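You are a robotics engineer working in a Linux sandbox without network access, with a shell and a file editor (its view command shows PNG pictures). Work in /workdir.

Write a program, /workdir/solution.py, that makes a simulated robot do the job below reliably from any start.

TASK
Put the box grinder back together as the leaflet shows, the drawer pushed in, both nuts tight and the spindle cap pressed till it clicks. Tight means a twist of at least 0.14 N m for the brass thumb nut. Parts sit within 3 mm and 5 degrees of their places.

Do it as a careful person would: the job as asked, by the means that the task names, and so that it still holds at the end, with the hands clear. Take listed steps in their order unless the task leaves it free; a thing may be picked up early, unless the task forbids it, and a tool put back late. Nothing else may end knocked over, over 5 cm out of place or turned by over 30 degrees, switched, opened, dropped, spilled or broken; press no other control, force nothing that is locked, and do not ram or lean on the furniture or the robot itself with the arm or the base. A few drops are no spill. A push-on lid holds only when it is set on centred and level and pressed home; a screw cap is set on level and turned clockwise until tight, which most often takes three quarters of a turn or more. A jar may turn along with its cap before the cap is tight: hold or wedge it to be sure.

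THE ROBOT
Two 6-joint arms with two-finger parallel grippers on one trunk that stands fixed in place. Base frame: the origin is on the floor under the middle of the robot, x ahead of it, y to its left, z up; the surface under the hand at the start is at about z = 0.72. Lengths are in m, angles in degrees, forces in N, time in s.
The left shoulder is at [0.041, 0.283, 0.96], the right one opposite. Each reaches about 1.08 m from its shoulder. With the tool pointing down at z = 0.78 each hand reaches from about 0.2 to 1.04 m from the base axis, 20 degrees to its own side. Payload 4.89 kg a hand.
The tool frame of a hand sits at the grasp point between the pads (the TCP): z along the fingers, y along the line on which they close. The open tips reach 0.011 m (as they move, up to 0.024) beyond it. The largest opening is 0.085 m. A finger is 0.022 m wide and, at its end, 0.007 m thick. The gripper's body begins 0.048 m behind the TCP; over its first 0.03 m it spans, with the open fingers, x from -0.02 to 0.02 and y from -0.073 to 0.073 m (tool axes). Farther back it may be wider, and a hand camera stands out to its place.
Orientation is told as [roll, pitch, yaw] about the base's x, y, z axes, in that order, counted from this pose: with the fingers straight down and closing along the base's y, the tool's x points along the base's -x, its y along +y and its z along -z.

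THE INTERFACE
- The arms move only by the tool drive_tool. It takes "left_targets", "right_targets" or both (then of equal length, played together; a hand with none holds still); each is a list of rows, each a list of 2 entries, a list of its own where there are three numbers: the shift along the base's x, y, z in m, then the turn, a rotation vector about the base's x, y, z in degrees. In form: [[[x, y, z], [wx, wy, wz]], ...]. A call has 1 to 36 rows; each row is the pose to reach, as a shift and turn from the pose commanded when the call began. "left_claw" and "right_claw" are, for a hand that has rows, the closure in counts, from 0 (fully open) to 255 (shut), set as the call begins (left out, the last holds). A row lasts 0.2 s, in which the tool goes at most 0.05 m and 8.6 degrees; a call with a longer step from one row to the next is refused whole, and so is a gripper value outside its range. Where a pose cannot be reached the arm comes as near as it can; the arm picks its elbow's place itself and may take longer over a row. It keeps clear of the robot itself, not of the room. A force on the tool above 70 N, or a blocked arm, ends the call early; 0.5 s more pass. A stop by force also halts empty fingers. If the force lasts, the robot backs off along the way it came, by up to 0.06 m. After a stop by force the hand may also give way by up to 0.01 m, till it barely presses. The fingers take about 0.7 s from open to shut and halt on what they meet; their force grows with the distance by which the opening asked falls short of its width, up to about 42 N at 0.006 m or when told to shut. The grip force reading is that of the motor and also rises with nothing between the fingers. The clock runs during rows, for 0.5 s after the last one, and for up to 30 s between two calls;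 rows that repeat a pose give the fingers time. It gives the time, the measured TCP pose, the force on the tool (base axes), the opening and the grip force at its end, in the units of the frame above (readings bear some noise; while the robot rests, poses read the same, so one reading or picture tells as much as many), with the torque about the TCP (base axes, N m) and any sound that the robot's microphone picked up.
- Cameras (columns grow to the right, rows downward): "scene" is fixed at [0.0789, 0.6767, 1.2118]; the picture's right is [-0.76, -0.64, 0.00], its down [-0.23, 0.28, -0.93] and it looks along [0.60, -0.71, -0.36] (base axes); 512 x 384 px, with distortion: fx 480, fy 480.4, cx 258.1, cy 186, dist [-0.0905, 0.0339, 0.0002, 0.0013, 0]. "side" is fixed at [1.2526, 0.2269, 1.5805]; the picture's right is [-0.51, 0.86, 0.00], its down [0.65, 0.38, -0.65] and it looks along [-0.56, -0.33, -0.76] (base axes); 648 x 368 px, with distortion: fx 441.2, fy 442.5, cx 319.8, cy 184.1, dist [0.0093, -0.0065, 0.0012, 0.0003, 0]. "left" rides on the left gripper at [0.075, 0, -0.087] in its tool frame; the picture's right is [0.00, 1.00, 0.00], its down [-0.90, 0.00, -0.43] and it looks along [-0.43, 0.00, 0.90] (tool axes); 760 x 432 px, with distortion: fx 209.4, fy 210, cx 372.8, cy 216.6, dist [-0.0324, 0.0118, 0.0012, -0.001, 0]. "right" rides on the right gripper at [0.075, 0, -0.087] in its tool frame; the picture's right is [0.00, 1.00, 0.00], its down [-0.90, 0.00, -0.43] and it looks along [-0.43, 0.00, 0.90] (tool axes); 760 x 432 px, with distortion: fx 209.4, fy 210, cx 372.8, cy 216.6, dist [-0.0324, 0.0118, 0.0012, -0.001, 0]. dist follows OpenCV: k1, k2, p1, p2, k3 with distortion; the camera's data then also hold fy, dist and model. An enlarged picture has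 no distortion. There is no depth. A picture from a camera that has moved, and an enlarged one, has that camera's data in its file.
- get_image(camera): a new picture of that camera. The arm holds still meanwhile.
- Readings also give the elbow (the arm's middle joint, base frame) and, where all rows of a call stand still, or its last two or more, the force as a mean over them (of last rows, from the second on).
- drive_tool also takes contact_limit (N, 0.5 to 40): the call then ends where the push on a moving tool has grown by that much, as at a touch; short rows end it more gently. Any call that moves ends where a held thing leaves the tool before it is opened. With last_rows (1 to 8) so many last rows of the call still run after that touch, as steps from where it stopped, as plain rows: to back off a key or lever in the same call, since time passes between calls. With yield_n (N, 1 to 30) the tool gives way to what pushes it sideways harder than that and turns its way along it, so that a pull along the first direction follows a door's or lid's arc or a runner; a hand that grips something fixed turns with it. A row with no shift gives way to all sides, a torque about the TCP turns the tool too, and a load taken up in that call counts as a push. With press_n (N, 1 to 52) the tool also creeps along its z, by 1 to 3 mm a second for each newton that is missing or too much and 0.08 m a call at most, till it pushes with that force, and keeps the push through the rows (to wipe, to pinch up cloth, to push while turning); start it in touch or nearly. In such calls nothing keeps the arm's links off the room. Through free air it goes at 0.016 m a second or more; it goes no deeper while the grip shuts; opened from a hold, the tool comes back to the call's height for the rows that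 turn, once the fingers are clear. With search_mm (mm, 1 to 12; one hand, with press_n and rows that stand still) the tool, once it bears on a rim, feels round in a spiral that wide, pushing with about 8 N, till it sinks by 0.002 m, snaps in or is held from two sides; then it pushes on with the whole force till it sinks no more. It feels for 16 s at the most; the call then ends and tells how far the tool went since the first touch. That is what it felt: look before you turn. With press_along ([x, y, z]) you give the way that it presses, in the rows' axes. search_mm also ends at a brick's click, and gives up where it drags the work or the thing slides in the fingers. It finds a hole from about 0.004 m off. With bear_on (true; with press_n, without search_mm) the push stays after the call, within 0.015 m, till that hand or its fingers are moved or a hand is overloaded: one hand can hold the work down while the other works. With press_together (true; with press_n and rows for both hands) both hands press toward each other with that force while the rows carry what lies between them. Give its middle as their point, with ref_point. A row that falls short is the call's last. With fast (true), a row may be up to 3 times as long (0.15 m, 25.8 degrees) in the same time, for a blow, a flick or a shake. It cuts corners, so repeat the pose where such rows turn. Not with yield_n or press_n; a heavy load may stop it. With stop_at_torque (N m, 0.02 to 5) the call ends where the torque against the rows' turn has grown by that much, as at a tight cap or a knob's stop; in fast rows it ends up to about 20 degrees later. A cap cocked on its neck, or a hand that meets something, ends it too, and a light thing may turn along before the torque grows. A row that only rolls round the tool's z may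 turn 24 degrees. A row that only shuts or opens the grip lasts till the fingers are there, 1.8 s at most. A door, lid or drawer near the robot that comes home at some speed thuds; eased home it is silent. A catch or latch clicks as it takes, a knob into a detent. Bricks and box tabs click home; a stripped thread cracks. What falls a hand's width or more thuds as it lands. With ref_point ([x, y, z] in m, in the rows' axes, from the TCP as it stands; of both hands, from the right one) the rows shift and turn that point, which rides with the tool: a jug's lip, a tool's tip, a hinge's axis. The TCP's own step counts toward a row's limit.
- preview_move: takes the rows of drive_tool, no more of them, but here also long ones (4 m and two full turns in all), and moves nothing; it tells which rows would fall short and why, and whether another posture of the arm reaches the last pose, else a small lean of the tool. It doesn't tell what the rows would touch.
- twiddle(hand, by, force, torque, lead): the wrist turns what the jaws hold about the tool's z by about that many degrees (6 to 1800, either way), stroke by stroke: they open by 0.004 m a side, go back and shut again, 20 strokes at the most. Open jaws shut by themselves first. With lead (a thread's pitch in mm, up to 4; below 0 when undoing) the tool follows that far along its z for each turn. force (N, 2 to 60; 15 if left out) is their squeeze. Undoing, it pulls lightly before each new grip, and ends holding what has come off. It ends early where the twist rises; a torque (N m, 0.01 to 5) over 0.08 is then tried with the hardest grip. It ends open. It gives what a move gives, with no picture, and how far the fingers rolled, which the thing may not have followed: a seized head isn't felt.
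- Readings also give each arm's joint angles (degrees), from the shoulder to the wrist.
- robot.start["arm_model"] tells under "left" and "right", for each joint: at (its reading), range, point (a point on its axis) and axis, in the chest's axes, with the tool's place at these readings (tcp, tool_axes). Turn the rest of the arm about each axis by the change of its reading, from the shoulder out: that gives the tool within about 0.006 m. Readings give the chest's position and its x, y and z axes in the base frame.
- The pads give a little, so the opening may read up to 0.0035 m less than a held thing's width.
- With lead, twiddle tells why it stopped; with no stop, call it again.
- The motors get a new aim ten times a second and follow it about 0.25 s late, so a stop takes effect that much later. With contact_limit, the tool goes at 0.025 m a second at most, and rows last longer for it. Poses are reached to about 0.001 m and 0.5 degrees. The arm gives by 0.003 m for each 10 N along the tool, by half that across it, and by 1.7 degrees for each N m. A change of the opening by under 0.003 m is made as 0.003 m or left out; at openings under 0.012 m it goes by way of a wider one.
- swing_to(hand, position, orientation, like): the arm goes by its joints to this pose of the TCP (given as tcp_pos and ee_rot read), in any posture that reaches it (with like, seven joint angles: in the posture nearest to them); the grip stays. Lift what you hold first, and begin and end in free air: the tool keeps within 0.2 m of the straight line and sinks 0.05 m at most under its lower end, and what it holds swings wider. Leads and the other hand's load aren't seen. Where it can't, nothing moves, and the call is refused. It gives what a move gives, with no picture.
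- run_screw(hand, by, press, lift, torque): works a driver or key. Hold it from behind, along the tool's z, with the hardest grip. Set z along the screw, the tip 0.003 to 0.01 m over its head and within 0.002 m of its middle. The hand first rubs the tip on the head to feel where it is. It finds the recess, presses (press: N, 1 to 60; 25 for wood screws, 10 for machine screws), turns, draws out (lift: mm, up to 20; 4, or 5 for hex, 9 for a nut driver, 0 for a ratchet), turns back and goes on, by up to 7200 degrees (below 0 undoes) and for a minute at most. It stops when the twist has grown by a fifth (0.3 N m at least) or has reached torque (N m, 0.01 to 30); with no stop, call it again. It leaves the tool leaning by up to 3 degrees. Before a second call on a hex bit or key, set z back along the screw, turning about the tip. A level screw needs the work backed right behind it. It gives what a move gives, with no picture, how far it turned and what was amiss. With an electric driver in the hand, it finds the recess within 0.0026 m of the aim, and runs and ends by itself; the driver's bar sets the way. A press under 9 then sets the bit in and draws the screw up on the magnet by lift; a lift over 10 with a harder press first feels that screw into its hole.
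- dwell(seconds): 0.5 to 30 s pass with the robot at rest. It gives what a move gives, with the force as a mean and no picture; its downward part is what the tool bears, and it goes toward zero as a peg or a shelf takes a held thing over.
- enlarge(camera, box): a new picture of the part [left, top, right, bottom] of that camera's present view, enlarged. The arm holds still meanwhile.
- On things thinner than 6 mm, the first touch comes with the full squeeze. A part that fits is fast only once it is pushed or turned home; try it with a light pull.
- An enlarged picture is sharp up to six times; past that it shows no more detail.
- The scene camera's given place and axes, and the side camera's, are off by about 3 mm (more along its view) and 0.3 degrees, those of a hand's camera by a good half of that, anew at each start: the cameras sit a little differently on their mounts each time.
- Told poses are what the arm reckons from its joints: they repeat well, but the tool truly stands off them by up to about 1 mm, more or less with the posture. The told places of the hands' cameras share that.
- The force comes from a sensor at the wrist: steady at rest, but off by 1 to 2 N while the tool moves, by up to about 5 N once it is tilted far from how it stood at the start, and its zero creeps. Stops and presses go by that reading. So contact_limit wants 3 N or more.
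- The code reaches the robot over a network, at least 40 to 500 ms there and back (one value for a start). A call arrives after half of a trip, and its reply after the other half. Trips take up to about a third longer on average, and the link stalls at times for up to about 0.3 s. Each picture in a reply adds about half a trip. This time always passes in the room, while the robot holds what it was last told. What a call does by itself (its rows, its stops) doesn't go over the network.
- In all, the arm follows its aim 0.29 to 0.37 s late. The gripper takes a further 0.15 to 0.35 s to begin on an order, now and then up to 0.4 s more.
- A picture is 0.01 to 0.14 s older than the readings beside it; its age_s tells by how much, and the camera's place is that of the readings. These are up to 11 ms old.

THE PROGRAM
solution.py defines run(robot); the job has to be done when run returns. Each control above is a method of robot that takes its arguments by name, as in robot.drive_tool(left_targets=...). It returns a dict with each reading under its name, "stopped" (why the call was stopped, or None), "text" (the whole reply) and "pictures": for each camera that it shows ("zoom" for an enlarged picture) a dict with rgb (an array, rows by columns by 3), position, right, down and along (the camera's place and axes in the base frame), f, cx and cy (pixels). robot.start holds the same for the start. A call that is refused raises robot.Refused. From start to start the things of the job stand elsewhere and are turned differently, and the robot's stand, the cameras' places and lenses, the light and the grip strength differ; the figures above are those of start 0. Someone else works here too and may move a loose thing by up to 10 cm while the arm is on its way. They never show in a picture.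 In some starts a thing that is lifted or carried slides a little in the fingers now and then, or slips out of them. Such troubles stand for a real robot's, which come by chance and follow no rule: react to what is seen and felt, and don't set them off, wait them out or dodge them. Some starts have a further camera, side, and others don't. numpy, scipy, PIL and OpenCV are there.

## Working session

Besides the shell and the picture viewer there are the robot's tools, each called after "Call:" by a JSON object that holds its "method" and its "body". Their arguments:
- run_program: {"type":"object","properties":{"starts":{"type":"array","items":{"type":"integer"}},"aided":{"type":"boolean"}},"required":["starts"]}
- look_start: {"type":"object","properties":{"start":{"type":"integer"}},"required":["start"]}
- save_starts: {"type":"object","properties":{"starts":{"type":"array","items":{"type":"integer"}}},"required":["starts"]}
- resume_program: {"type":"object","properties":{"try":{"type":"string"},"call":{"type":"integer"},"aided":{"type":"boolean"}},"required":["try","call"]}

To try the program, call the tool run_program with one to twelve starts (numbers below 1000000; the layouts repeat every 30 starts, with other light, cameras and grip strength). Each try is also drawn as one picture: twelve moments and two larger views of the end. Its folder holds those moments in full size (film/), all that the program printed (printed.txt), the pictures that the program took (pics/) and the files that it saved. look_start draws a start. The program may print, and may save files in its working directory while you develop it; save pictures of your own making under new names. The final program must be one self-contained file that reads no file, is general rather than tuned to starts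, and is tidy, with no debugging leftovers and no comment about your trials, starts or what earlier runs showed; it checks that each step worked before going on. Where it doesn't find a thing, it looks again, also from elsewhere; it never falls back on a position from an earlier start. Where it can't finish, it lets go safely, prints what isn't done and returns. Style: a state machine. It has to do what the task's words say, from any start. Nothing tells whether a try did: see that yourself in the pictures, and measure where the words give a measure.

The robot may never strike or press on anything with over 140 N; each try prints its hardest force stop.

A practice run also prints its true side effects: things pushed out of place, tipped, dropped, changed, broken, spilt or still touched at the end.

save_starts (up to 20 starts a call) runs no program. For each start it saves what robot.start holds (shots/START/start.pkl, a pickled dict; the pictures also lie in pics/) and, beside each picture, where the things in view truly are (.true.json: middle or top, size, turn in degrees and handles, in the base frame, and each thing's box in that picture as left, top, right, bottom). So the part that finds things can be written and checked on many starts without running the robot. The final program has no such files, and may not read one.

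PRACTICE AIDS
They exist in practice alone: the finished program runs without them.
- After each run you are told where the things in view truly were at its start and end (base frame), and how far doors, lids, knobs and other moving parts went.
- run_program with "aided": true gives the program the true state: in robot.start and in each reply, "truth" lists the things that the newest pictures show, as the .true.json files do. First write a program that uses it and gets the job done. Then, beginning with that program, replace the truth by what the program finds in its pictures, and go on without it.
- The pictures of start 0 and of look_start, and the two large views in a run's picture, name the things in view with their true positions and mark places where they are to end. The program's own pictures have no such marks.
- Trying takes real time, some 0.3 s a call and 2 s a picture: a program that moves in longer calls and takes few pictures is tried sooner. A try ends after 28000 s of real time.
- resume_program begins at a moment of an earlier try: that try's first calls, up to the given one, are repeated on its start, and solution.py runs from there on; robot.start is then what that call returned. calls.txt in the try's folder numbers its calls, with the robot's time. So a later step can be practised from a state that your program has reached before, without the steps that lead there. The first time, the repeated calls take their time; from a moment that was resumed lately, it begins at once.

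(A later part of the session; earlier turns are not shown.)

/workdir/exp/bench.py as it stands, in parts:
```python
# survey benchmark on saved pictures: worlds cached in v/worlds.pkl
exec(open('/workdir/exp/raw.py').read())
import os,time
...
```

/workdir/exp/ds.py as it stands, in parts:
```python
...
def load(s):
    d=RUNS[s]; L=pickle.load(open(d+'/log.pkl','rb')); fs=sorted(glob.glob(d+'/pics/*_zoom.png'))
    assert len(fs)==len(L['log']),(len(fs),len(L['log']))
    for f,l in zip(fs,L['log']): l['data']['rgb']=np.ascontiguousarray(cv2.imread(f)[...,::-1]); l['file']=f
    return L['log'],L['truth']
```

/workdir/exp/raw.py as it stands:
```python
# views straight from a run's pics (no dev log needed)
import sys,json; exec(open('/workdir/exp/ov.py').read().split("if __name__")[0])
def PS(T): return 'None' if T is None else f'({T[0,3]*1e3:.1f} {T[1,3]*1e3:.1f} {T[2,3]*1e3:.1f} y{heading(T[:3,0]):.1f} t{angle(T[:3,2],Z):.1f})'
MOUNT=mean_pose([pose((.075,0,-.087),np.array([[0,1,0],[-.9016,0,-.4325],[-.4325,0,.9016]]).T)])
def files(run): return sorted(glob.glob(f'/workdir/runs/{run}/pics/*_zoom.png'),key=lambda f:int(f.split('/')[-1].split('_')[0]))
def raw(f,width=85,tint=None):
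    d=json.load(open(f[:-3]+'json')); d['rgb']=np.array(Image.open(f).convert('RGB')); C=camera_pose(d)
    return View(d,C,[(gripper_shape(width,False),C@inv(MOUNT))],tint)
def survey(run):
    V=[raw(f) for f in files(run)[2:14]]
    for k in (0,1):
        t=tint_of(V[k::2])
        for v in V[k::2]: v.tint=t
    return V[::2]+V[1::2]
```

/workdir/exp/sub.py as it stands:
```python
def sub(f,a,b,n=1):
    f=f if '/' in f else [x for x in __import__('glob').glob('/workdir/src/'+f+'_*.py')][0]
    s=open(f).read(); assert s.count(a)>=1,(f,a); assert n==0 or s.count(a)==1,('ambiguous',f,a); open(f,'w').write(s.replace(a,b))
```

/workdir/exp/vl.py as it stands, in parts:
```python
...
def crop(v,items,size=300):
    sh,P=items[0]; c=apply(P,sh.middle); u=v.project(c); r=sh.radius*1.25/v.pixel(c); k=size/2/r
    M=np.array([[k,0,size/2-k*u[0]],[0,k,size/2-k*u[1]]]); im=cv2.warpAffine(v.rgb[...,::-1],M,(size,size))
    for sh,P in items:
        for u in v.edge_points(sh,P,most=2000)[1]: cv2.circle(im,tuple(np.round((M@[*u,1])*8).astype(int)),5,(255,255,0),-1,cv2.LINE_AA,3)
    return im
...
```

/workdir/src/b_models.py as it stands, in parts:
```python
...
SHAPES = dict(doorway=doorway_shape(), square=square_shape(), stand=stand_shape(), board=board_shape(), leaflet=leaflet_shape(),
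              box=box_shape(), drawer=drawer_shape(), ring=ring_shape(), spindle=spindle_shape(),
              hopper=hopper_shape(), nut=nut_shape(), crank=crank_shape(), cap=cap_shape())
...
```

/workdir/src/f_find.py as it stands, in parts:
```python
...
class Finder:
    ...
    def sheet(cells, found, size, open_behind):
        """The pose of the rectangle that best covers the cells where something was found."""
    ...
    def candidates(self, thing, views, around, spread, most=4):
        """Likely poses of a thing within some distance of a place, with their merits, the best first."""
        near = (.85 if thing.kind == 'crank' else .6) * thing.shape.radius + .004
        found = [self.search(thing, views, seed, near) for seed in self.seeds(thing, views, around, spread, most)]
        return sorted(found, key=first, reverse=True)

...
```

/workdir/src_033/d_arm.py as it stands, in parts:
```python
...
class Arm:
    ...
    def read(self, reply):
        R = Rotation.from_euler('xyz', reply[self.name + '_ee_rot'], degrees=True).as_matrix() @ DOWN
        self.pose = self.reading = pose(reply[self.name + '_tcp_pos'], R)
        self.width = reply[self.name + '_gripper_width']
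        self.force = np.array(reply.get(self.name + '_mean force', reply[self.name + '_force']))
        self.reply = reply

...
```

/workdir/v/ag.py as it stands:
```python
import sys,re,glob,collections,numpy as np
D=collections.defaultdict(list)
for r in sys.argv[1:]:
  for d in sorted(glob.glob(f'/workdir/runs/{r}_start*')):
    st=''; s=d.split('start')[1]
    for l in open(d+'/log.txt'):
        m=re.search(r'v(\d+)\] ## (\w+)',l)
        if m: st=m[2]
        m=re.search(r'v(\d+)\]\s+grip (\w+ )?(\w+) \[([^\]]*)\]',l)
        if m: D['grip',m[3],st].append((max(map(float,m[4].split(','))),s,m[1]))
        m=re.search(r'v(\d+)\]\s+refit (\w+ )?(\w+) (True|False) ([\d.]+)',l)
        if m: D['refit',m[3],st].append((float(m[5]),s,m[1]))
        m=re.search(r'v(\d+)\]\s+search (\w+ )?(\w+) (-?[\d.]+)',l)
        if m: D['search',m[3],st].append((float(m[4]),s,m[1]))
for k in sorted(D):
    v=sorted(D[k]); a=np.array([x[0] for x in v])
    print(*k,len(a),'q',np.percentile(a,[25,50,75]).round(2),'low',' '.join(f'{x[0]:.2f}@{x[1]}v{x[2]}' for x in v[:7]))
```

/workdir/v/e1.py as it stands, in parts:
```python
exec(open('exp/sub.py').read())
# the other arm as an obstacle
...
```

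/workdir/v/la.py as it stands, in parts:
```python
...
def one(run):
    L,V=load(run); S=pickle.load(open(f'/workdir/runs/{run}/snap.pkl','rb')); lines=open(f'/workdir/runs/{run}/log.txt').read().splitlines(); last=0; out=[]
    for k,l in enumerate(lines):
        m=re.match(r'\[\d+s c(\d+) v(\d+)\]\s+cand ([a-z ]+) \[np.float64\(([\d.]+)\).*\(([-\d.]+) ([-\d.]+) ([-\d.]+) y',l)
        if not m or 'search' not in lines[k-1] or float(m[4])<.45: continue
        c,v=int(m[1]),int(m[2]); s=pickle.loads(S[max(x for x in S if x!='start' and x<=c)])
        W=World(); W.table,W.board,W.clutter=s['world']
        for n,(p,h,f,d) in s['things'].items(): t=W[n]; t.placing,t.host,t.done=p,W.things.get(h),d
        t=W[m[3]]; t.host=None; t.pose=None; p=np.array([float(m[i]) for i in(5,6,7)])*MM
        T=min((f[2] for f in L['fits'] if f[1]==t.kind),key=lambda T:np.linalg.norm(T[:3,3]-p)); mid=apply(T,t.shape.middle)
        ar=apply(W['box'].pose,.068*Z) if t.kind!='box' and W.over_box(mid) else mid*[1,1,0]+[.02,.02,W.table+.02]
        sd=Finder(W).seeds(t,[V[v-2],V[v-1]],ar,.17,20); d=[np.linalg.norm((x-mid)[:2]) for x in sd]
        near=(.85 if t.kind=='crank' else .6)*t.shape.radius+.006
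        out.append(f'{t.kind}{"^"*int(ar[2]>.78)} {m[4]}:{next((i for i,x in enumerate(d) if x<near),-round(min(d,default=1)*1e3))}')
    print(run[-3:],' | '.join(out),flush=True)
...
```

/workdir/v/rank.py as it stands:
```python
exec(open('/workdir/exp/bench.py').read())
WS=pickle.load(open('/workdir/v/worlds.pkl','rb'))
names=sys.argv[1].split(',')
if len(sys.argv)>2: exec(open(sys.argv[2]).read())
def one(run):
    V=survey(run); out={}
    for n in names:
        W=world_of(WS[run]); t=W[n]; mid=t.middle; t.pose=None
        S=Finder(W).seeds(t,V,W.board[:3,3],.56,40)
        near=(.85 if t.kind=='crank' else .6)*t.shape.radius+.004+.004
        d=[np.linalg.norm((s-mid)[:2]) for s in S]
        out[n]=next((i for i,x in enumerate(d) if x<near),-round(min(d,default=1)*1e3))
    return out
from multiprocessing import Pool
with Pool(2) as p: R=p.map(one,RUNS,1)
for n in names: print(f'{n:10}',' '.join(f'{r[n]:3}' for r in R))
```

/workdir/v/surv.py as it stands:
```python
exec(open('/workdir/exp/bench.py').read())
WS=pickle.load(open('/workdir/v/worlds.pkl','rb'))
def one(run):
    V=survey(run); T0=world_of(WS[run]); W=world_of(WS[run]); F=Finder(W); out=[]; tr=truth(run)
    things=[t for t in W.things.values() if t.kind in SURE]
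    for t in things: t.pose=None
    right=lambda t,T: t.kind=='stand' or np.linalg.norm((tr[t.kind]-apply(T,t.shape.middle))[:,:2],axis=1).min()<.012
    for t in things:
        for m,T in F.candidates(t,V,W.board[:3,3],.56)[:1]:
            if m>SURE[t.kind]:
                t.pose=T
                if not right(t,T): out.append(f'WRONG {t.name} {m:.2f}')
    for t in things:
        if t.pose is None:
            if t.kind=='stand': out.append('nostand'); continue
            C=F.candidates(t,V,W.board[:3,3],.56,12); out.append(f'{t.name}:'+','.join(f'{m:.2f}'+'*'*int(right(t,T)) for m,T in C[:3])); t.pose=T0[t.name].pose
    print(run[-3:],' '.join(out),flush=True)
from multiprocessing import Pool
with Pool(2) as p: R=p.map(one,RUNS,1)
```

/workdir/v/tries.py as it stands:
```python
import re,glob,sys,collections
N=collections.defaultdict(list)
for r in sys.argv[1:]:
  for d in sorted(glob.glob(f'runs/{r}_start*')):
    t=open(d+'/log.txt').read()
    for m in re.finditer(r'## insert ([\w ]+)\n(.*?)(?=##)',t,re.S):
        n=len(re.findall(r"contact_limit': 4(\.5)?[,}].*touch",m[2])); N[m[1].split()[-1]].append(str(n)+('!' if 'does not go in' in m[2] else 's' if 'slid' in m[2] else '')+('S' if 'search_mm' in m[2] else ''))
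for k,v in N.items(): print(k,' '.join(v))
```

```bash
cd /workdir && python - <<'E'
exec(open('exp/sub.py').read())
sub('f',"(.85 if thing.kind == 'crank' else .6)","(.85 if thing.kind in ('crank', 'spindle') else .6)")
E
sed 's/np.float64//g' runs/036_start149/log.txt | cut -c1-170 | awk '/## pick drawer/{f=1} /## fasten drawer/{f=0} f' | head -70; echo ......;  sed 's/np.float64//g' runs/036_start149/log.txt | cut -c1-170 | awk '/## pick cap/{f=1} /## fasten cap/{f=0} f'
```

```text
[148s c74 v35] ## pick drawer
[148s c74 v35]   pick right 1 c0.0 lean 0 tilt 0 (785.2 -101.0 728.8 y106.1 t0.2)
[152s c76 v36]   refit drawer True 0.86 d[ 0.25 -0.42  0.11] r[-0.16  0.18  0.07]
[159s c80 v36] ## carry drawer
[159s c81 v37]   grip drawer [0.81, 0.81] d[0.08 0.09 0.16] r[-0.04  0.65  0.09] w70.8
[159s c81 v37]   place seat (0.0 -57.5 9.8 y0.0 t0.0) c0.0
[164s c83 v38]   refit box True 0.86 d[-0.3   0.83  0.35] r[-0.   -0.03 -0.2 ]
[167s c84 v38] ## insert drawer
[167s c85 v39]   refit box True 0.9 d[-0.1  -0.25 -0.03] r[ 0.04 -0.05  0.1 ]
[167s c86 v40]   grip drawer [0.76, 0.78] d[-0.19  0.12 -0.45] r[-0.16 -0.41 -0.01] w70.8
[169s c87 v40]     drive_tool {'contact_limit': 6} | stopped in row 2 (right hand): touch
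[169s c87 v40] !!  Trouble the right arm was stopped: stopped in row 2 (right hand): the force on the tool changed by as much as was asked; the commanded pose now lies on
[169s c87 v40] ## recover drawer
[171s c88 v40] ## carry drawer
[171s c89 v41]   grip drawer [0.76, 0.77] d[ 0.08 -0.05 -0.14] r[-0.09  1.15 -0.27] w70.8
[171s c89 v41]   place seat (0.0 -65.5 9.8 y0.0 t0.0) c2.7
[174s c91 v42]   refit box True 0.92 d[0.11 0.06 0.13] r[ 0.05 -0.01 -0.07]
[176s c92 v42] ## insert drawer
[176s c93 v43]   refit box True 0.9 d[-0.07 -0.01  0.05] r[-0.   -0.    0.03]
[176s c94 v44]   grip drawer [0.76, 0.75] d[ 0.14  0.01 -0.06] r[-0.15  0.35  0.03] w70.8
[178s c95 v44]     drive_tool {'contact_limit': 6} | stopped in row 2 (right hand): touch
[178s c95 v44]       TRUE grinder box [617. 156. 766.] -43.0 0
[178s c95 v44] !!  Trouble the right arm was stopped: stopped in row 2 (right hand): the force on the tool changed by as much as was asked; the commanded pose now lies on
[178s c95 v44] ## recover drawer
[180s c96 v44] ## carry drawer
[180s c97 v45]   grip drawer [0.7, 0.72] d[-0.48 -0.15  0.51] r[ 0.13 -1.5  -0.02] w70.8
[180s c97 v45]   place seat (0.0 -61.5 9.8 y0.0 t0.0) c1.3
[183s c99 v46]   refit box True 0.57 d[0.28 0.5  0.03] r[-0.09 -0.01  0.01]
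[185s c100 v46] ## insert drawer
[185s c101 v47]   refit box False 0.54 d[0. 0. 0.] r[0. 0. 0.]
[185s c102 v48]   grip drawer [0.72, 0.77] d[-1.66  0.24  1.89] r[-0.27 -2.28  0.09] w70.8
[185s c102 v48] !!  Trouble the drawer has slid in the fingers
[185s c102 v48] ## recover drawer
[186s c103 v48] ## carry drawer
[186s c104 v49]   grip drawer [0.77, 0.76] d[-0.07  0.1  -0.01] r[-0.16 -0.12  0.  ] w70.8
[186s c104 v49]   place rest (571.3 -87.1 720.7 y105.0 t0.0) c0.0
[192s c105 v49] ## set_down drawer
[192s c106 v50]   grip drawer [0.84, 0.84] d[ 0.58 -0.21  0.36] r[ 0.41 -0.53  0.06] w70.8
[196s c108 v50]     drive_tool {'contact_limit': 3} | stopped in row 7 (right hand): touch
[199s c110 v50] ## choose drawer
[203s c114 v52]   search drawer 0.67 (570.7 -87.0 719.9 y105.2 t0.2)
[208s c118 v54]   search drawer 0.74 (570.4 -87.0 719.8 y105.1 t0.4)
[208s c118 v54]   cand drawer [(0.74)] (570.4 -87.0 719.8 y105.1 t0.4)
[212s c122 v56]   search drawer 0.75 (570.5 -86.9 719.9 y105.1 t0.4)
[212s c122 v56] ## pick drawer
[212s c122 v56]   pick left 1 c0.0 lean 0 tilt 0 (570.5 -87.0 719.7 y105.1 t0.1)
[222s c125 v57]   refit drawer True 0.83 d[ 0.37 -0.32  0.02] r[-0.13  0.04 -0.09]
[229s c129 v57] ## carry drawer
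[229s c130 v58]   grip drawer [0.76, 0.76] d[ 0.36 -0.1   0.19] r[ 0.23  0.2  -0.06] w70.8
[229s c130 v58]   place seat (0.0 -57.5 9.8 y0.0 t0.0) c0.0
[234s c132 v59]   refit box True 0.88 d[1.42 1.01 0.34] r[-0.    0.01 -0.15]
[236s c133 v59] ## insert drawer
[236s c134 v60]   refit box True 0.9 d[0.04 0.15 0.03] r[-0.02  0.03  0.04]
[236s c135 v61]   grip drawer [0.78, 0.71] d[-0.1   0.13 -0.21] r[-0.26  0.03 -0.08] w70.8
[244s c138 v61] short drawer d[-26.22 -28.65  -0.04] r[ 0.09 -0.01 -0.24] [ 0.  -0.1  0. ]
[247s c139 v61] short drawer d[ 0.38 -0.05  0.06] r[ 0.09 -0.01 -0.24] [0.3 0.1 0. ]
......
[851s c435 v149] ## pick cap
[851s c435 v149]   pick right 0 c0.0 lean 0 tilt 0 (898.1 -257.0 729.3 y-2.4 t0.1)
[854s c437 v150]   refit cap True 0.93 d[ 0.06 -0.05  0.01] r[ 0.02  0.   -0.  ]
[861s c441 v150] ## carry cap
[861s c442 v151]   grip cap [0.89, 0.9] d[-0.12  0.02  0.2 ] r[ 0.06  0.33 -0.  ] w18.0
[861s c442 v151]   place seat (-0.7 0.3 137.0 y81.4 t0.0) c0.0
[867s c444 v152]   refit box True 0.87 d[0.3  0.84 0.12] r[-0.    0.02  0.19]
[868s c445 v152] ## insert cap
[868s c446 v153]   refit box True 0.82 d[ 0.44  0.07 -0.04] r[ 0.01 -0.02 -0.04]
[868s c447 v154]   grip cap [0.27, 0.37] d[0. 0. 0.] r[0. 0. 0.] w14.8
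[868s c447 v154] !!  Trouble the cap does not show between the fingers
[868s c447 v154] ## recover cap
[870s c448 v154] ## carry cap
[870s c449 v155]   grip cap [0.26, 0.38] d[0. 0. 0.] r[0. 0. 0.] w14.8
[870s c449 v155]   place rest (630.8 -87.2 720.7 y15.0 t0.0) c0.0
[874s c450 v155] ## set_down cap
[874s c451 v156]   grip cap [0.21, 0.31] d[0. 0. 0.] r[0. 0. 0.] w14.8
[880s c454 v156]       TRUE spindle cap [634. -90. 729.] -130.0 143
[882s c455 v156] ## choose cap
[886s c459 v158]   search cap 0.68 (633.9 -88.3 734.1 y-81.2 t175.5)
[886s c459 v158] ## pick cap
[886s c459 v158]   pick right 175 c5.2 lean 135 tilt 41 (633.9 -88.3 734.1 y-92.7 t175.5)
[893s c461 v159]   refit cap False 0.46 d[0. 0. 0.] r[0. 0. 0.]
[893s c461 v159] !!  Trouble the cap is no longer where it was
[893s c461 v159] ## recover cap
[897s c464 v159] ## choose cap
[904s c468 v161]   search cap 0.35 (627.7 -90.2 731.1 y160.9 t90.0)
[908s c472 v163]   search cap 0.70 (632.4 -82.6 729.6 y99.6 t88.8)
[908s c472 v163]   cand cap [(0.7)] (632.4 -82.6 729.6 y99.6 t88.8)
[913s c476 v165]   search cap 0.64 (633.9 -88.4 734.5 y-81.2 t176.6)
[913s c476 v165] ## pick cap
[913s c476 v165]   pick right 149 c4.5 lean 150 tilt 27 (633.9 -88.4 734.5 y-105.6 t176.6)
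[920s c478 v166]   refit cap False 0.41 d[0. 0. 0.] r[0. 0. 0.]
[920s c478 v166] !!  Trouble the cap is no longer where it was
[920s c478 v166] ## recover cap
[924s c481 v166] ## choose cap
[930s c485 v168]   search cap 0.47 (627.5 -90.0 731.1 y-165.9 t89.8)
[934s c489 v170]   search cap 0.68 (632.3 -82.5 729.4 y97.0 t89.4)
[934s c489 v170]   cand cap [(0.68)] (632.3 -82.5 729.4 y97.0 t89.4)
[939s c493 v172]   search cap 0.66 (633.7 -89.3 722.9 y-0.1 t3.9)
[939s c493 v172] ## pick cap
[939s c493 v172]   pick left 0 c0.0 lean 0 tilt 0 (634.0 -88.8 722.9 y-28.3 t0.0)
[949s c496 v173]   refit cap False 0.26 d[0. 0. 0.] r[0. 0. 0.]
[949s c496 v173] !!  Trouble the cap is no longer where it was
[949s c496 v173] ## recover cap
[953s c499 v173] ## choose cap
[964s c504 v175]   search cap 0.45 (634.5 -87.7 735.6 y-81.0 t171.4)
[968s c508 v177]   search cap 0.68 (632.3 -82.4 729.1 y100.8 t88.3)
[968s c508 v177]   cand cap [(0.68)] (632.3 -82.4 729.1 y100.8 t88.3)
[973s c512 v179]   search cap 0.68 (634.0 -87.7 735.0 y-81.1 t175.5)
[973s c512 v179] ## pick cap
[973s c512 v179]   pick right 156 c4.8 lean 120 tilt 56 (634.0 -87.7 735.0 y94.4 t175.5)
[980s c514 v180]   refit cap True 0.55 d[ 0.15 -1.05 -0.07] r[-0.01  0.01 -0.03]
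[987s c518 v180] ## carry cap
[987s c519 v181]   grip cap [0.64, 0.87] d[2.08 0.22 2.45] r[ -0.12 -32.     0.81] w17.6
[987s c519 v181]   place rest (638.5 -87.2 729.7 y116.6 t90.0) c0.0
[994s c521 v181]     drive_tool {} | stopped in row 5 (right hand): the held thing left the tool
[994s c521 v181] !!  Trouble the cap has slipped out of the fingers
[994s c521 v181] ## recover cap
[996s c522 v181] ## choose cap
[1003s c526 v183]   search cap -1.00 (633.7 -82.0 723.6 y0.0 t0.0)
[1007s c530 v185]   search cap 0.64 (558.1 -187.3 729.0 y-106.3 t87.9)
[1007s c530 v185]   cand cap [(0.64)] (558.1 -187.3 729.0 y-106.3 t87.9)
[1012s c534 v187]   search cap 0.97 (558.3 -188.1 728.5 y-106.1 t87.3)
[1012s c534 v187] ## pick cap
[1012s c534 v187]   pick right 28 c1.9 lean 75 tilt 12 (558.3 -188.1 728.5 y-106.1 t87.3)
[1019s c536 v188]   refit cap True 0.96 d[ 0.43 -0.04 -0.28] r[ 0.09 -0.03  0.07]
[1026s c540 v188] ## carry cap
[1026s c541 v189]   grip cap [0.81, 0.81] d[-0.69  0.08  0.07] r[0.01 0.62 0.05] w18.0
[1026s c541 v189]   place rest (638.5 -87.2 729.7 y0.0 t90.0) c0.0
[1030s c542 v189] ## set_down cap
[1030s c543 v190]   grip cap [0.83, 0.82] d[ 0.01 -0.03  0.02] r[0.   0.13 0.02] w18.0
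[1037s c547 v190] ## choose cap
[1041s c551 v192]   search cap 0.80 (639.5 -87.3 728.6 y-0.6 t86.7)
[1041s c551 v192] ## pick cap
[1041s c551 v192]   pick right 51 c2.5 lean 30 tilt 57 (639.5 -87.3 728.6 y179.5 t86.7)
[1051s c553 v193]   refit cap True 0.9 d[-0.27  0.11 -0.13] r[-0.   -0.01 -0.07]
[1057s c557 v193] ## carry cap
[1057s c558 v194]   grip cap [0.73, 0.74] d[0.23 0.08 0.14] r[-0.11  0.44  0.07] w18.0
[1057s c558 v194]   place rest (638.2 -89.2 729.7 y101.6 t90.0) c0.5
[1059s c559 v194] ## set_down cap
[1059s c560 v195]   grip cap [0.8, 0.77] d[-0.02  0.06  0.03] r[-0.25  0.1   0.15] w18.0
[1066s c564 v195] ## choose cap
[1076s c569 v197]   search cap 0.90 (638.7 -89.2 728.9 y-15.7 t87.0)
[1076s c569 v197] ## pick cap
[1076s c569 v197]   pick right 127 c4.1 lean 60 tilt 27 (638.7 -89.2 728.9 y-15.7 t87.0)
[1082s c571 v198]   refit cap True 0.93 d[-0.37  0.01 -0.37] r[ 0.04  0.13 -0.06]
[1088s c575 v198] ## carry cap
[1088s c576 v199]   grip cap [0.86, 0.88] d[-0.37  0.02  0.38] r[-0.04  0.56 -0.07] w18.0
[1088s c576 v199]   place rest (630.8 -87.2 722.2 y-30.0 t0.0) c0.8
[1092s c577 v199] ## set_down cap
[1092s c578 v200]   grip cap [0.81, 0.83] d[-0.15  0.06  0.17] r[-0.   -0.92 -0.  ] w17.6
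[1099s c582 v200] ## choose cap
[1105s c586 v202]   search cap 1.01 (630.8 -86.5 720.1 y0.0 t0.2)
[1105s c586 v202] ## pick cap
[1105s c586 v202]   pick right 0 c0.0 lean 0 tilt 0 (630.9 -86.6 720.1 y20.4 t0.1)
[1108s c588 v203]   refit cap True 0.94 d[0.18 0.01 0.1 ] r[ 0.01  0.   -0.  ]
[1115s c592 v203] ## carry cap
[1115s c593 v204]   grip cap [0.81, 0.81] d[-0.33  0.02  0.03] r[ 0.06 -0.04 -0.  ] w17.6
[1115s c593 v204]   place seat (-0.7 0.3 137.0 y81.4 t0.0) c0.0
[1118s c595 v205]   refit box True 0.84 d[-0.18 -0.13  0.05] r[-0.04  0.   -0.04]
[1120s c596 v205] ## insert cap
[1120s c597 v206]   refit box True 0.81 d[ 0.34  0.22 -0.  ] r[ 0.02 -0.03 -0.06]
[1120s c598 v207]   grip cap [0.77, 0.76] d[-0.01  0.02  0.04] r[0.13 0.02 0.  ] w17.6
[1124s c600 v207]     drive_tool {'contact_limit': 4} | stopped in row 7 (right hand): touch
[1124s c600 v207] short cap d[0.42 0.38 8.75] r[ 0.07 -0.04  0.21] [-0.1  0.2 -0.1]
[1124s c601 v208]   grip cap [0.78, 0.77] d[-0.   -0.02 -0.02] r[-0.03 -0.01 -0.  ] w17.6
[1127s c603 v208]     drive_tool {'contact_limit': 4} | stopped in row 5 (right hand): touch
[1127s c603 v208] short cap d[0.23 0.16 8.86] r[ 0.1  -0.04 -0.29] [ 0.   0.4 -0.4]
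[1130s c605 v208]     drive_tool {'contact_limit': 4} | stopped in row 5 (right hand): touch
[1130s c605 v208] short cap d[-0.85 -0.58  8.56] r[-0.21  0.36  0.21] [0.3 0.4 0. ]
[1132s c607 v208]     drive_tool {'contact_limit': 4} | stopped in row 5 (right hand): touch
[1132s c607 v208] short cap d[ 0.98 -0.42  8.66] r[-0.29 -0.34 -0.29] [0.2 0.5 0.1]
[1135s c609 v208]     drive_tool {'contact_limit': 4} | stopped in row 5 (right hand): touch
[1135s c609 v208] short cap d[-0.3   0.94  8.56] r[0.04 0.04 0.21] [0.5 0.2 0. ]
[1138s c611 v208]     drive_tool {'contact_limit': 4} | stopped in row 5 (right hand): touch
[1138s c611 v208] short cap d[-0.1  -0.46  8.66] r[0.04 0.04 0.21] [-0.1  0.4  0.7]
[1138s c612 v209]   grip cap [0.8, 0.8] d[-0.02 -0.02  0.04] r[-0.08  0.08 -0.  ] w17.6
[1141s c614 v209]     drive_tool {'contact_limit': 4} | stopped in row 5 (right hand): touch
[1141s c614 v209] short cap d[-0.07  0.83  8.63] r[ 0.05  0.15 -0.29] [-0.1  0.2 -0.3]
[1144s c616 v209]     drive_tool {'contact_limit': 4} | stopped in row 6 (right hand): touch
[1144s c616 v209] short cap d[-0.23 -0.94  8.73] r[ 0.11  0.07 -0.29] [-0.1  0.4 -0.6]
[1147s c618 v209]     drive_tool {'contact_limit': 4} | stopped in row 5 (right hand): touch
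[1147s c618 v209] short cap d[ 0.46 -0.04  8.73] r[0.11 0.07 0.21] [-0.6  0.2  0. ]
[1150s c620 v209]     drive_tool {'contact_limit': 4} | stopped in row 6 (right hand): touch
[1150s c620 v209] short cap d[-0.36  0.81  8.63] r[-0.22 -0.32  0.21] [0.3 0.3 0.4]
[1152s c622 v209]     drive_tool {'contact_limit': 4} | stopped in row 5 (right hand): touch
[1152s c622 v209] short cap d[ 0.27 -0.74  8.73] r[ 0.11  0.07 -0.29] [ 0.2  0.6 -0.1]
[1152s c623 v210]   grip cap [0.8, 0.78] d[ 0.    0.01 -0.01] r[ 0.05 -0.02  0.  ] w17.6
[1156s c624 v210]     drive_tool {'press_n': 8, 'search_mm': 3} | the right tool went since the first touch: [0.0002, -0.0009, -0.0076] / stopped in row 2 (right hand): i
[1156s c624 v210] short cap d[ 0.45 -1.82  0.94] r[ 0.54 -0.38 -0.29] [0.19 0.95 5.39]
[1156s c624 v210] short cap d[ 0.45 -1.82  0.94] r[ 0.54 -0.38 -0.29] [0.19 0.95 5.39]
```

```bash
cd /workdir && cat > v/q.py <<'E'
exec(open('/workdir/exp/raw.py').read())
L,V=load('036_start149'); ims=[]
for t,kind,T,ids,others in L['fits']:
    for i in ids:
        if i in (38,39,40,43,45,46,47,60): 
            im=crop(V[i],[(SHAPES[kind],T)],400,[(SHAPES[k],P) for k,P in others],pad=1.05); cv2.putText(im,f'{i} {t}',(3,12),0,.42,(0,0,255),1); ims.append(im)
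sheet(ims,cols=4)
E
python v/q.py; sed -n 85,97p runs/036_start149/calls.txt | cut -c1-260
```

```text
85 166.7 s enlarge
86 166.9 s enlarge
87 169.0 s drive_tool
88 170.8 s drive_tool
89 170.9 s enlarge
90 173.6 s drive_tool
91 173.7 s enlarge
92 175.9 s drive_tool
93 176.0 s enlarge
94 176.2 s enlarge
95 178.3 s drive_tool
96 180.1 s drive_tool
97 180.2 s enlarge
```

View /workdir/v/ov.png

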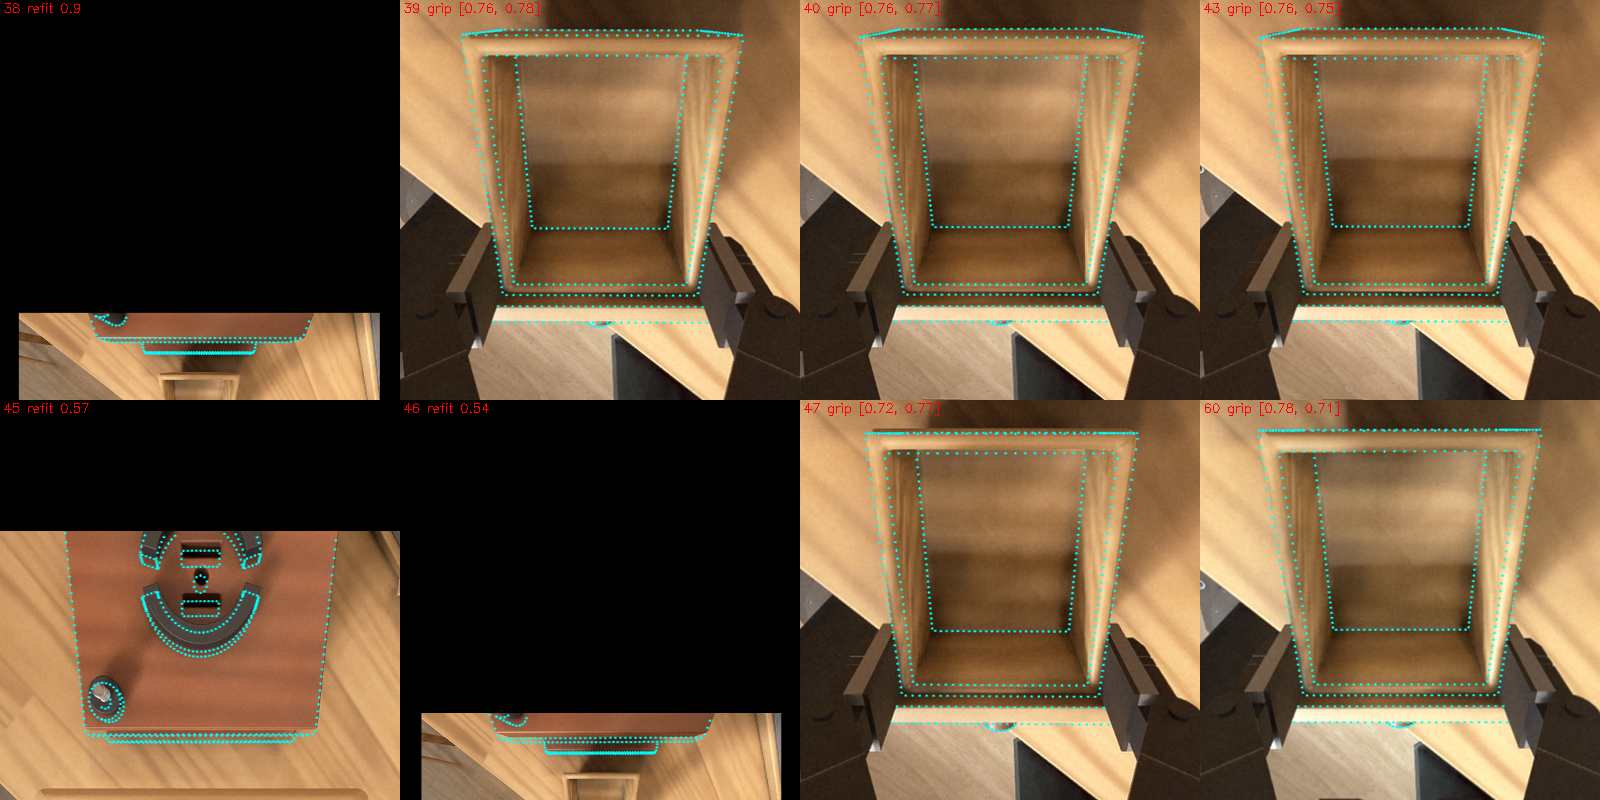

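```bash
cd /workdir && python v/ag.py 036 | cut -c1-220; python v/tries.py 036 | cut -c1-200; grep -h "refit box" runs/03[46]*/log.txt | awk '{print $7}' | sort -n | head -40 | tr '\n' ' '; grep -h "refit box" runs/03[46]*/log.txt | wc -l
```

```text
grip box carry 6 q [0.92 0.93 0.94] low 0.90@149v28 0.92@141v26 0.93@143v28 0.93@144v26 0.94@142v28 0.94@142v41
grip box set_down 6 q [0.9  0.92 0.94] low 0.88@149v29 0.89@144v27 0.92@141v27 0.92@143v29 0.94@142v29 0.94@142v42
grip cap carry 18 q [0.78 0.84 0.88] low 0.38@149v155 0.74@149v194 0.75@142v194 0.75@143v158 0.77@142v190 0.81@149v189 0.81@149v204
grip cap insert 18 q [0.78 0.8  0.89] low 0.37@149v154 0.75@142v197 0.77@143v162 0.77@149v207 0.78@142v193 0.78@149v208 0.79@143v161
grip cap set_down 6 q [0.81 0.83 0.83] low 0.31@149v156 0.80@149v195 0.83@143v154 0.83@149v190 0.83@149v200 0.89@143v149
grip crank carry 15 q [0.9  0.93 0.94] low 0.83@140v114 0.86@141v99 0.88@149v130 0.89@144v103 0.91@142v172 0.92@140v105 0.92@140v96
grip crank insert 11 q [0.92 0.94 0.94] low 0.88@146v98 0.91@148v103 0.92@144v106 0.93@147v99 0.94@140v117 0.94@141v102 0.94@142v184
grip crank set_down 3 q [0.93 0.94 0.94] low 0.92@140v97 0.94@140v106 0.95@142v173
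grip drawer carry 20 q [0.78 0.81 0.84] low 0.72@149v45 0.76@149v58 0.77@149v41 0.77@149v49 0.78@142v74 0.78@144v35 0.79@142v54
grip drawer insert 18 q [0.78 0.8  0.84] low 0.76@149v44 0.77@142v77 0.77@149v48 0.78@146v31 0.78@149v40 0.78@149v61 0.79@142v53
grip drawer set_down 2 q [0.81 0.82 0.83] low 0.80@142v63 0.84@149v50
grip hopper carry 11 q [0.96 0.96 0.96] low 0.95@147v61 0.96@140v60 0.96@141v64 0.96@142v104 0.96@142v108 0.96@144v67 0.96@147v57
grip hopper insert 16 q [0.94 0.95 0.96] low 0.94@140v63 0.94@140v64 0.94@141v67 0.94@144v70 0.94@144v71 0.94@148v67 0.94@149v90
grip nut carry 24 q [0.89 0.91 0.92] low 0.87@142v152 0.87@146v69 0.87@149v104 0.88@143v107 0.88@143v81 0.88@149v115 0.89@142v118
grip nut insert 21 q [0.89 0.91 0.95] low 0.87@141v76 0.88@146v72 0.89@142v160 0.89@143v110 0.89@143v111 0.89@143v84 0.89@149v118
grip nut set_down 5 q [0.9  0.91 0.91] low 0.89@143v98 0.90@142v153 0.91@142v130 0.91@149v97 0.92@143v103
grip ring carry 9 q [0.87 0.89 0.89] low 0.84@149v69 0.87@147v37 0.87@148v39 0.88@146v39 0.89@141v46 0.89@142v85 0.89@144v46
grip ring insert 18 q [0.92 0.95 0.96] low 0.89@144v49 0.90@141v49 0.90@149v72 0.91@148v42 0.92@143v55 0.92@146v42 0.93@147v40
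grip spindle carry 11 q [0.82 0.86 0.9 ] low 0.77@140v45 0.78@147v46 0.82@140v50 0.82@146v48 0.86@143v62 0.86@144v58 0.87@141v55
grip spindle insert 13 q [0.81 0.84 0.89] low 0.77@147v50 0.79@147v49 0.79@147v51 0.81@140v54 0.83@144v61 0.83@146v51 0.84@140v53
grip spindle set_down 1 q [0.74 0.74 0.74] low 0.74@140v46
refit box align 34 q [0.87 0.88 0.91] low 0.82@149v218 0.84@141v121 0.84@146v119 0.84@149v220 0.85@141v123 0.85@146v115 0.86@146v117
refit box carry 88 q [0.86 0.9  0.93] low 0.57@149v46 0.78@144v89 0.79@141v109 0.79@141v74 0.80@149v105 0.82@144v104 0.82@144v113
refit box choose 28 q [0.87 0.88 0.9 ] low 0.83@140v92 0.83@149v134 0.84@140v110 0.84@143v117 0.85@142v177 0.86@149v126 0.87@140v108
refit box insert 88 q [0.83 0.9  0.92] low 0.00@140v26 0.00@141v37 0.00@142v52 0.00@142v56 0.00@142v60 0.00@142v76 0.00@143v39
refit box inspect 18 q [0.84 0.84 0.85] low 0.79@149v226 0.82@147v130 0.83@144v129 0.83@146v123 0.84@140v142 0.84@142v207 0.84@143v176
refit box pick 6 q [0.93 0.94 0.95] low 0.91@149v27 0.93@141v25 0.94@143v27 0.94@144v25 0.95@142v40 0.96@142v27
refit box verify 108 q [0.87 0.89 0.92] low 0.78@144v107 0.82@141v89 0.82@141v91 0.82@149v146 0.83@149v120 0.84@141v103 0.84@146v76
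refit cap pick 19 q [0.88 0.94 0.95] low 0.26@149v173 0.41@149v166 0.46@149v159 0.55@149v180 0.86@143v152 0.90@149v193 0.93@141v107
refit cap verify 9 q [0.78 0.82 0.92] low 0.70@141v115 0.76@149v214 0.78@142v201 0.79@140v130 0.82@144v119 0.86@143v166 0.92@146v111
refit crank align 17 q [0.89 0.9  0.92] low 0.68@147v124 0.87@146v115 0.87@149v218 0.89@140v138 0.89@141v119 0.89@143v174 0.89@146v119
refit crank pick 14 q [0.92 0.92 0.94] low 0.86@140v104 0.89@142v171 0.91@149v129 0.92@140v113 0.92@140v95 0.92@143v134 0.92@144v102
refit crank verify 9 q [0.79 0.9  0.91] low 0.73@143v144 0.75@147v102 0.79@144v108 0.80@149v147 0.90@141v104 0.90@146v100 0.91@148v105
refit drawer inspect 9 q [0.85 0.87 0.88] low 0.84@149v226 0.85@146v123 0.85@148v128 0.86@142v209 0.87@143v178 0.87@147v132 0.88@140v142
refit drawer pick 12 q [0.84 0.86 0.88] low 0.09@142v66 0.80@146v23 0.83@149v57 0.84@144v34 0.85@141v34 0.85@142v73 0.86@149v36
refit drawer verify 9 q [0.87 0.9  0.91] low 0.86@146v35 0.87@142v81 0.87@149v65 0.88@143v48 0.90@140v31 0.91@141v42 0.91@144v42
refit hopper pick 10 q [0.94 0.95 0.95] low 0.94@140v59 0.94@146v56 0.94@149v86 0.95@141v63 0.95@142v103 0.95@144v66 0.95@146v59
refit hopper verify 9 q [0.95 0.95 0.96] low 0.95@140v66 0.95@144v73 0.95@146v65 0.95@147v66 0.95@148v70 0.95@149v92 0.96@141v69
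refit nut pick 24 q [0.88 0.91 0.93] low 0.84@143v101 0.86@143v96 0.86@149v103 0.87@142v128 0.87@147v69 0.87@149v100 0.88@144v76
refit nut verify 18 q [0.87 0.89 0.9 ] low 0.75@140v77 0.84@141v91 0.86@140v88 0.87@141v80 0.87@142v125 0.87@144v95 0.88@146v76
refit ring pick 9 q [0.97 0.97 0.98] low 0.93@149v68 0.96@140v34 0.97@142v84 0.97@143v51 0.97@146v38 0.97@147v36 0.98@141v45
refit ring verify 9 q [0.97 0.98 0.98] low 0.96@140v41 0.97@144v54 0.97@146v44 0.97@149v74 0.98@141v51 0.98@142v91 0.98@143v58
refit spindle choose 14 q [0.84 0.87 0.89] low 0.81@142v177 0.84@140v92 0.84@146v91 0.84@149v126 0.85@147v92 0.85@149v134 0.86@143v127
refit spindle pick 10 q [0.83 0.85 0.88] low 0.78@140v44 0.79@140v49 0.83@144v57 0.83@147v45 0.84@146v47 0.86@143v61 0.87@142v94
refit spindle verify 9 q [0.82 0.82 0.86] low 0.79@144v63 0.81@140v56 0.82@143v67 0.82@146v53 0.82@147v53 0.84@141v60 0.86@149v83
search box choose 6 q [0.81 0.88 0.94] low 0.78@142v37 0.79@141v22 0.87@144v22 0.90@142v24 0.96@149v24 1.01@143v24
search box set_down 6 q [0.93 0.94 0.97] low 0.83@144v29 0.93@142v44 0.93@143v31 0.94@142v31 0.98@141v29 1.03@149v31
search box survey 9 q [0.93 0.96 1.  ] low 0.70@149v18 0.85@147v20 0.93@144v16 0.94@146v18 0.96@142v18 1.00@141v16 1.00@148v18
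search cap choose 29 q [0.66 0.8  0.98] low -1.00@149v183 0.35@149v161 0.45@149v175 0.47@149v168 0.48@147v104 0.64@149v165 0.64@149v185
search cap survey 1 q [0.98 0.98 0.98] low 0.98@142v16
search crank choose 20 q [0.94 1.08 1.16] low -0.05@149v136 0.14@149v138 0.18@143v129 0.51@143v131 0.80@140v94 0.99@140v112 0.99@149v128
search crank survey 1 q [0.98 0.98 0.98] low 0.98@140v16
search drawer choose 22 q [0.76 0.88 0.97] low -0.19@142v68 0.67@149v52 0.74@149v54 0.75@142v70 0.75@147v24 0.75@149v56 0.79@144v33
search drawer survey 1 q [0.85 0.85 0.85] low 0.85@147v16
search hopper choose 10 q [1.05 1.17 1.18] low 0.89@147v55 0.97@149v85 1.02@141v62 1.15@140v58 1.17@146v58 1.18@143v69 1.18@144v65
search nut choose 27 q [0.92 0.97 1.06] low 0.59@142v132 0.66@142v136 0.80@143v100 0.82@142v150 0.84@147v68 0.88@144v86 0.91@143v95
search ring choose 9 q [0.94 0.99 1.09] low 0.93@143v50 0.94@144v44 0.94@149v67 0.95@146v37 0.99@140v33 1.07@147v35 1.09@142v83
search ring survey 5 q [-0.12  0.    0.68] low -1.00@139v22 -0.12@139v20 0.00@139v18 0.68@139v16 1.00@146v16
search spindle choose 10 q [0.98 1.04 1.09] low 0.83@143v60 0.86@147v44 0.98@146v46 1.00@144v56 1.03@148v49 1.05@141v53 1.09@140v43
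search spindle survey 28 q [-0.16  0.11  0.26] low -0.33@145v54 -0.28@139v44 -0.26@139v24 -0.25@139v63 -0.22@139v49 -0.18@139v69 -0.18@145v18
drawer 0 0 0s 0s 0s 0 0s 0 0 0s 0 0 0s 0 0 0 0s 0
ring 3 0 6 5 11S 1 0 11S 1
spindle 2 0 1 0 0 0 7 0s 0 0
hopper 2 1 0s 1 6 5 1 0s 1 4 1
nut 1 1 1 1 1 1 1s 1 2 1 1 1 1 1 1 1 1 1 1
crank 0 0 0 0s 0 0 0 1 0 0
cap 0 0 0s 0 2 0 0 11S 1 0 11S
0.0 0.0 0.0 0.0 0.0 0.0 0.0 0.0 0.0 0.0 0.0 0.0 0.0 0.0 0.0 0.0 0.0 0.0 0.0 0.0 0.0 0.0 0.0 0.54 0.57 0.69 0.73 0.74 0.78 0.78 0.79 0.79 0.79 0.79 0.8 0.8 0.8 0.81 0.81 0.81 655
```

```bash
cd /workdir && sed 's/np.float64//g' runs/036_start142/log.txt | cut -c1-150 | awk '/## pick drawer/{f=1} /## fasten drawer/{f=0} f' | head -60; grep -h "grip drawer" runs/036_start14[368]/log.txt
```

```text
[256s c110 v48] ## pick drawer
[256s c110 v48]   pick right 0 c0.0 lean 0 tilt 0 (784.4 -114.6 729.4 y37.3 t0.0)
[261s c112 v49]   refit drawer True 0.88 d[ 0.39 -0.04 -0.21] r[ 0.04 -0.   -0.06]
[270s c116 v49] ## carry drawer
[270s c117 v50]   grip drawer [0.83, 0.83] d[-0.23 -0.06 -0.08] r[ 0.02 -0.43 -0.07] w70.8
[270s c117 v50]   place seat (0.0 -57.5 9.8 y0.0 t0.0) c0.0
[276s c119 v51]   refit box True 0.94 d[0.25 0.07 0.51] r[ 0.04  0.06 -0.17]
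[280s c120 v51] ## insert drawer
[280s c121 v52]   refit box False 0.0 d[0. 0. 0.] r[0. 0. 0.]
[280s c122 v53]   grip drawer [0.65, 0.79] d[1.69 0.06 2.09] r[-0.08  3.58  0.04] w70.8
[280s c122 v53] !!  Trouble the drawer has slid in the fingers
[280s c122 v53] ## recover drawer
[283s c123 v53] ## carry drawer
[283s c124 v54]   grip drawer [0.79, 0.79] d[-0.16  0.01 -0.03] r[-0.03 -0.16  0.01] w70.8
[283s c124 v54]   place seat (0.0 -57.5 9.8 y0.0 t0.0) c0.0
[287s c126 v55]   refit box True 0.95 d[-0.27 -0.2   0.18] r[-0.01  0.   -0.01]
[292s c127 v55] ## insert drawer
[292s c128 v56]   refit box False 0.0 d[0. 0. 0.] r[0. 0. 0.]
[292s c129 v57]   grip drawer [0.58, 0.79] d[ 2.86 -0.01  3.77] r[-0.06  4.49  0.1 ] w70.8
[292s c129 v57] !!  Trouble the drawer has slid in the fingers
[292s c129 v57] ## recover drawer
[294s c130 v57] ## carry drawer
[294s c131 v58]   grip drawer [0.81, 0.81] d[ 0.08 -0.   -0.  ] r[ 0.03  0.05 -0.01] w70.8
[294s c131 v58]   place seat (0.0 -57.5 9.8 y0.0 t0.0) c0.0
[299s c133 v59]   refit box True 0.95 d[-0.07  0.1  -0.01] r[ 0.05 -0.02  0.01]
[303s c134 v59] ## insert drawer
[303s c135 v60]   refit box False 0.0 d[0. 0. 0.] r[0. 0. 0.]
[303s c136 v61]   grip drawer [0.54, 0.81] d[ 4.22 -0.03  4.78] r[0.09 4.97 0.04] w70.8
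[303s c136 v61] !!  Trouble the drawer has slid in the fingers
[303s c136 v61] ## recover drawer
[305s c137 v61] ## carry drawer
[305s c138 v62]   grip drawer [0.81, 0.81] d[ 0.02  0.02 -0.04] r[-0.07  0.01  0.  ] w70.8
[305s c138 v62]   place rest (571.4 -76.7 720.6 y-75.0 t0.0) c0.0
[308s c139 v62] ## set_down drawer
[308s c140 v63]   grip drawer [0.8, 0.8] d[-0.05 -0.07  0.12] r[ 0.12  0.06 -0.01] w70.8
[314s c142 v63]     drive_tool {'contact_limit': 3} | stopped in row 7 (right hand): touch
[317s c144 v63] ## choose drawer
[323s c148 v65]   search drawer 0.81 (571.0 -76.5 720.3 y-74.8 t0.2)
[323s c148 v65] ## pick drawer
[323s c148 v65]   pick right 0 c0.0 lean 0 tilt 0 (571.1 -76.4 720.3 y-74.8 t0.1)
[327s c149 v65]       TRUE grounds drawer [609. -12. 742.] -77.0 0
[327s c150 v66]   refit drawer False 0.09 d[0. 0. 0.] r[0. 0. 0.]
[327s c150 v66] !!  Trouble the drawer is no longer where it was
[327s c150 v66] ## recover drawer
[331s c153 v66] ## choose drawer
[336s c157 v68]   search drawer -0.19 (592.1 -75.7 722.9 y-88.5 t3.0)
[342s c161 v70]   search drawer 0.75 (610.2 -10.8 719.8 y-76.9 t0.4)
[342s c161 v70]   cand drawer [(0.75)] (610.2 -10.8 719.8 y-76.9 t0.4)
[348s c165 v72]   search drawer 0.84 (610.1 -11.0 720.2 y-76.9 t0.2)
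[348s c165 v72] ## pick drawer
[348s c165 v72]   pick right 0 c0.0 lean 0 tilt 0 (610.1 -11.0 720.2 y-76.9 t0.1)
[352s c167 v73]   refit drawer True 0.85 d[ 0.35 -0.18 -0.17] r[ 0.01  0.01 -0.05]
[360s c171 v73] ## carry drawer
[360s c172 v74]   grip drawer [0.77, 0.78] d[-0.01 -0.09  0.38] r[-0.    0.04  0.18] w70.8
[360s c172 v74]   place seat (0.0 -57.5 9.8 y0.0 t0.0) c0.0
[364s c174 v75]   refit box True 0.93 d[-0.11 -0.24  0.21] r[0.01 0.15 0.03]
[367s c175 v75] ## insert drawer
[367s c176 v76]   refit box False 0.0 d[0. 0. 0.] r[0. 0. 0.]
[367s c177 v77]   grip drawer [0.76, 0.77] d[-0.08  0.15  0.09] r[-0.17 -0.03 -0.15] w70.8
[376s c180 v77] short drawer d[-38.48   6.43   1.02] r[0.32 0.04 0.02] [ 0.4  0.  -1. ]
[138s c78 v37]   grip drawer [0.87, 0.87] d[-0.36 -0.15  0.16] r[ 0.13 -0.5   0.19] w70.8
[147s c83 v40]   grip drawer [0.67, 0.89] d[3.32 0.05 3.58] r[-0.04  6.25  0.02] w70.8
[149s c85 v41]   grip drawer [0.88, 0.88] d[-0.02 -0.02 -0.02] r[ 0.03 -0.02  0.01] w70.8
[157s c90 v44]   grip drawer [0.88, 0.88] d[0.04 0.03 0.01] r[-0.03  0.07 -0.02] w70.8
[95s c46 v24]   grip drawer [0.81, 0.81] d[-0.34  0.03 -0.13] r[-0.24 -0.44  0.11] w70.8
[103s c51 v27]   grip drawer [0.66, 0.8] d[2.1  0.11 2.69] r[-0.05  4.33 -0.24] w70.8
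[105s c53 v28]   grip drawer [0.8, 0.81] d[-0.02  0.04 -0.04] r[-0.05 -0.05 -0.01] w70.8
[112s c58 v31]   grip drawer [0.78, 0.78] d[0.16 0.04 0.13] r[-0.05  0.22 -0.06] w70.8
[98s c44 v24]   grip drawer [0.83, 0.84] d[-0.12 -0.07  0.28] r[ 0.05 -0.36  0.03] w70.8
[108s c49 v27]   grip drawer [0.67, 0.85] d[ 2.11 -0.08  2.63] r[ 0.09  4.32 -0.04] w70.8
[110s c51 v28]   grip drawer [0.85, 0.85] d[ 0.06  0.02 -0.02] r[-0.03  0.01 -0.  ] w70.8
[119s c56 v31]   grip drawer [0.84, 0.84] d[ 0.05 -0.04  0.09] r[0.04 0.12 0.03] w70.8
```

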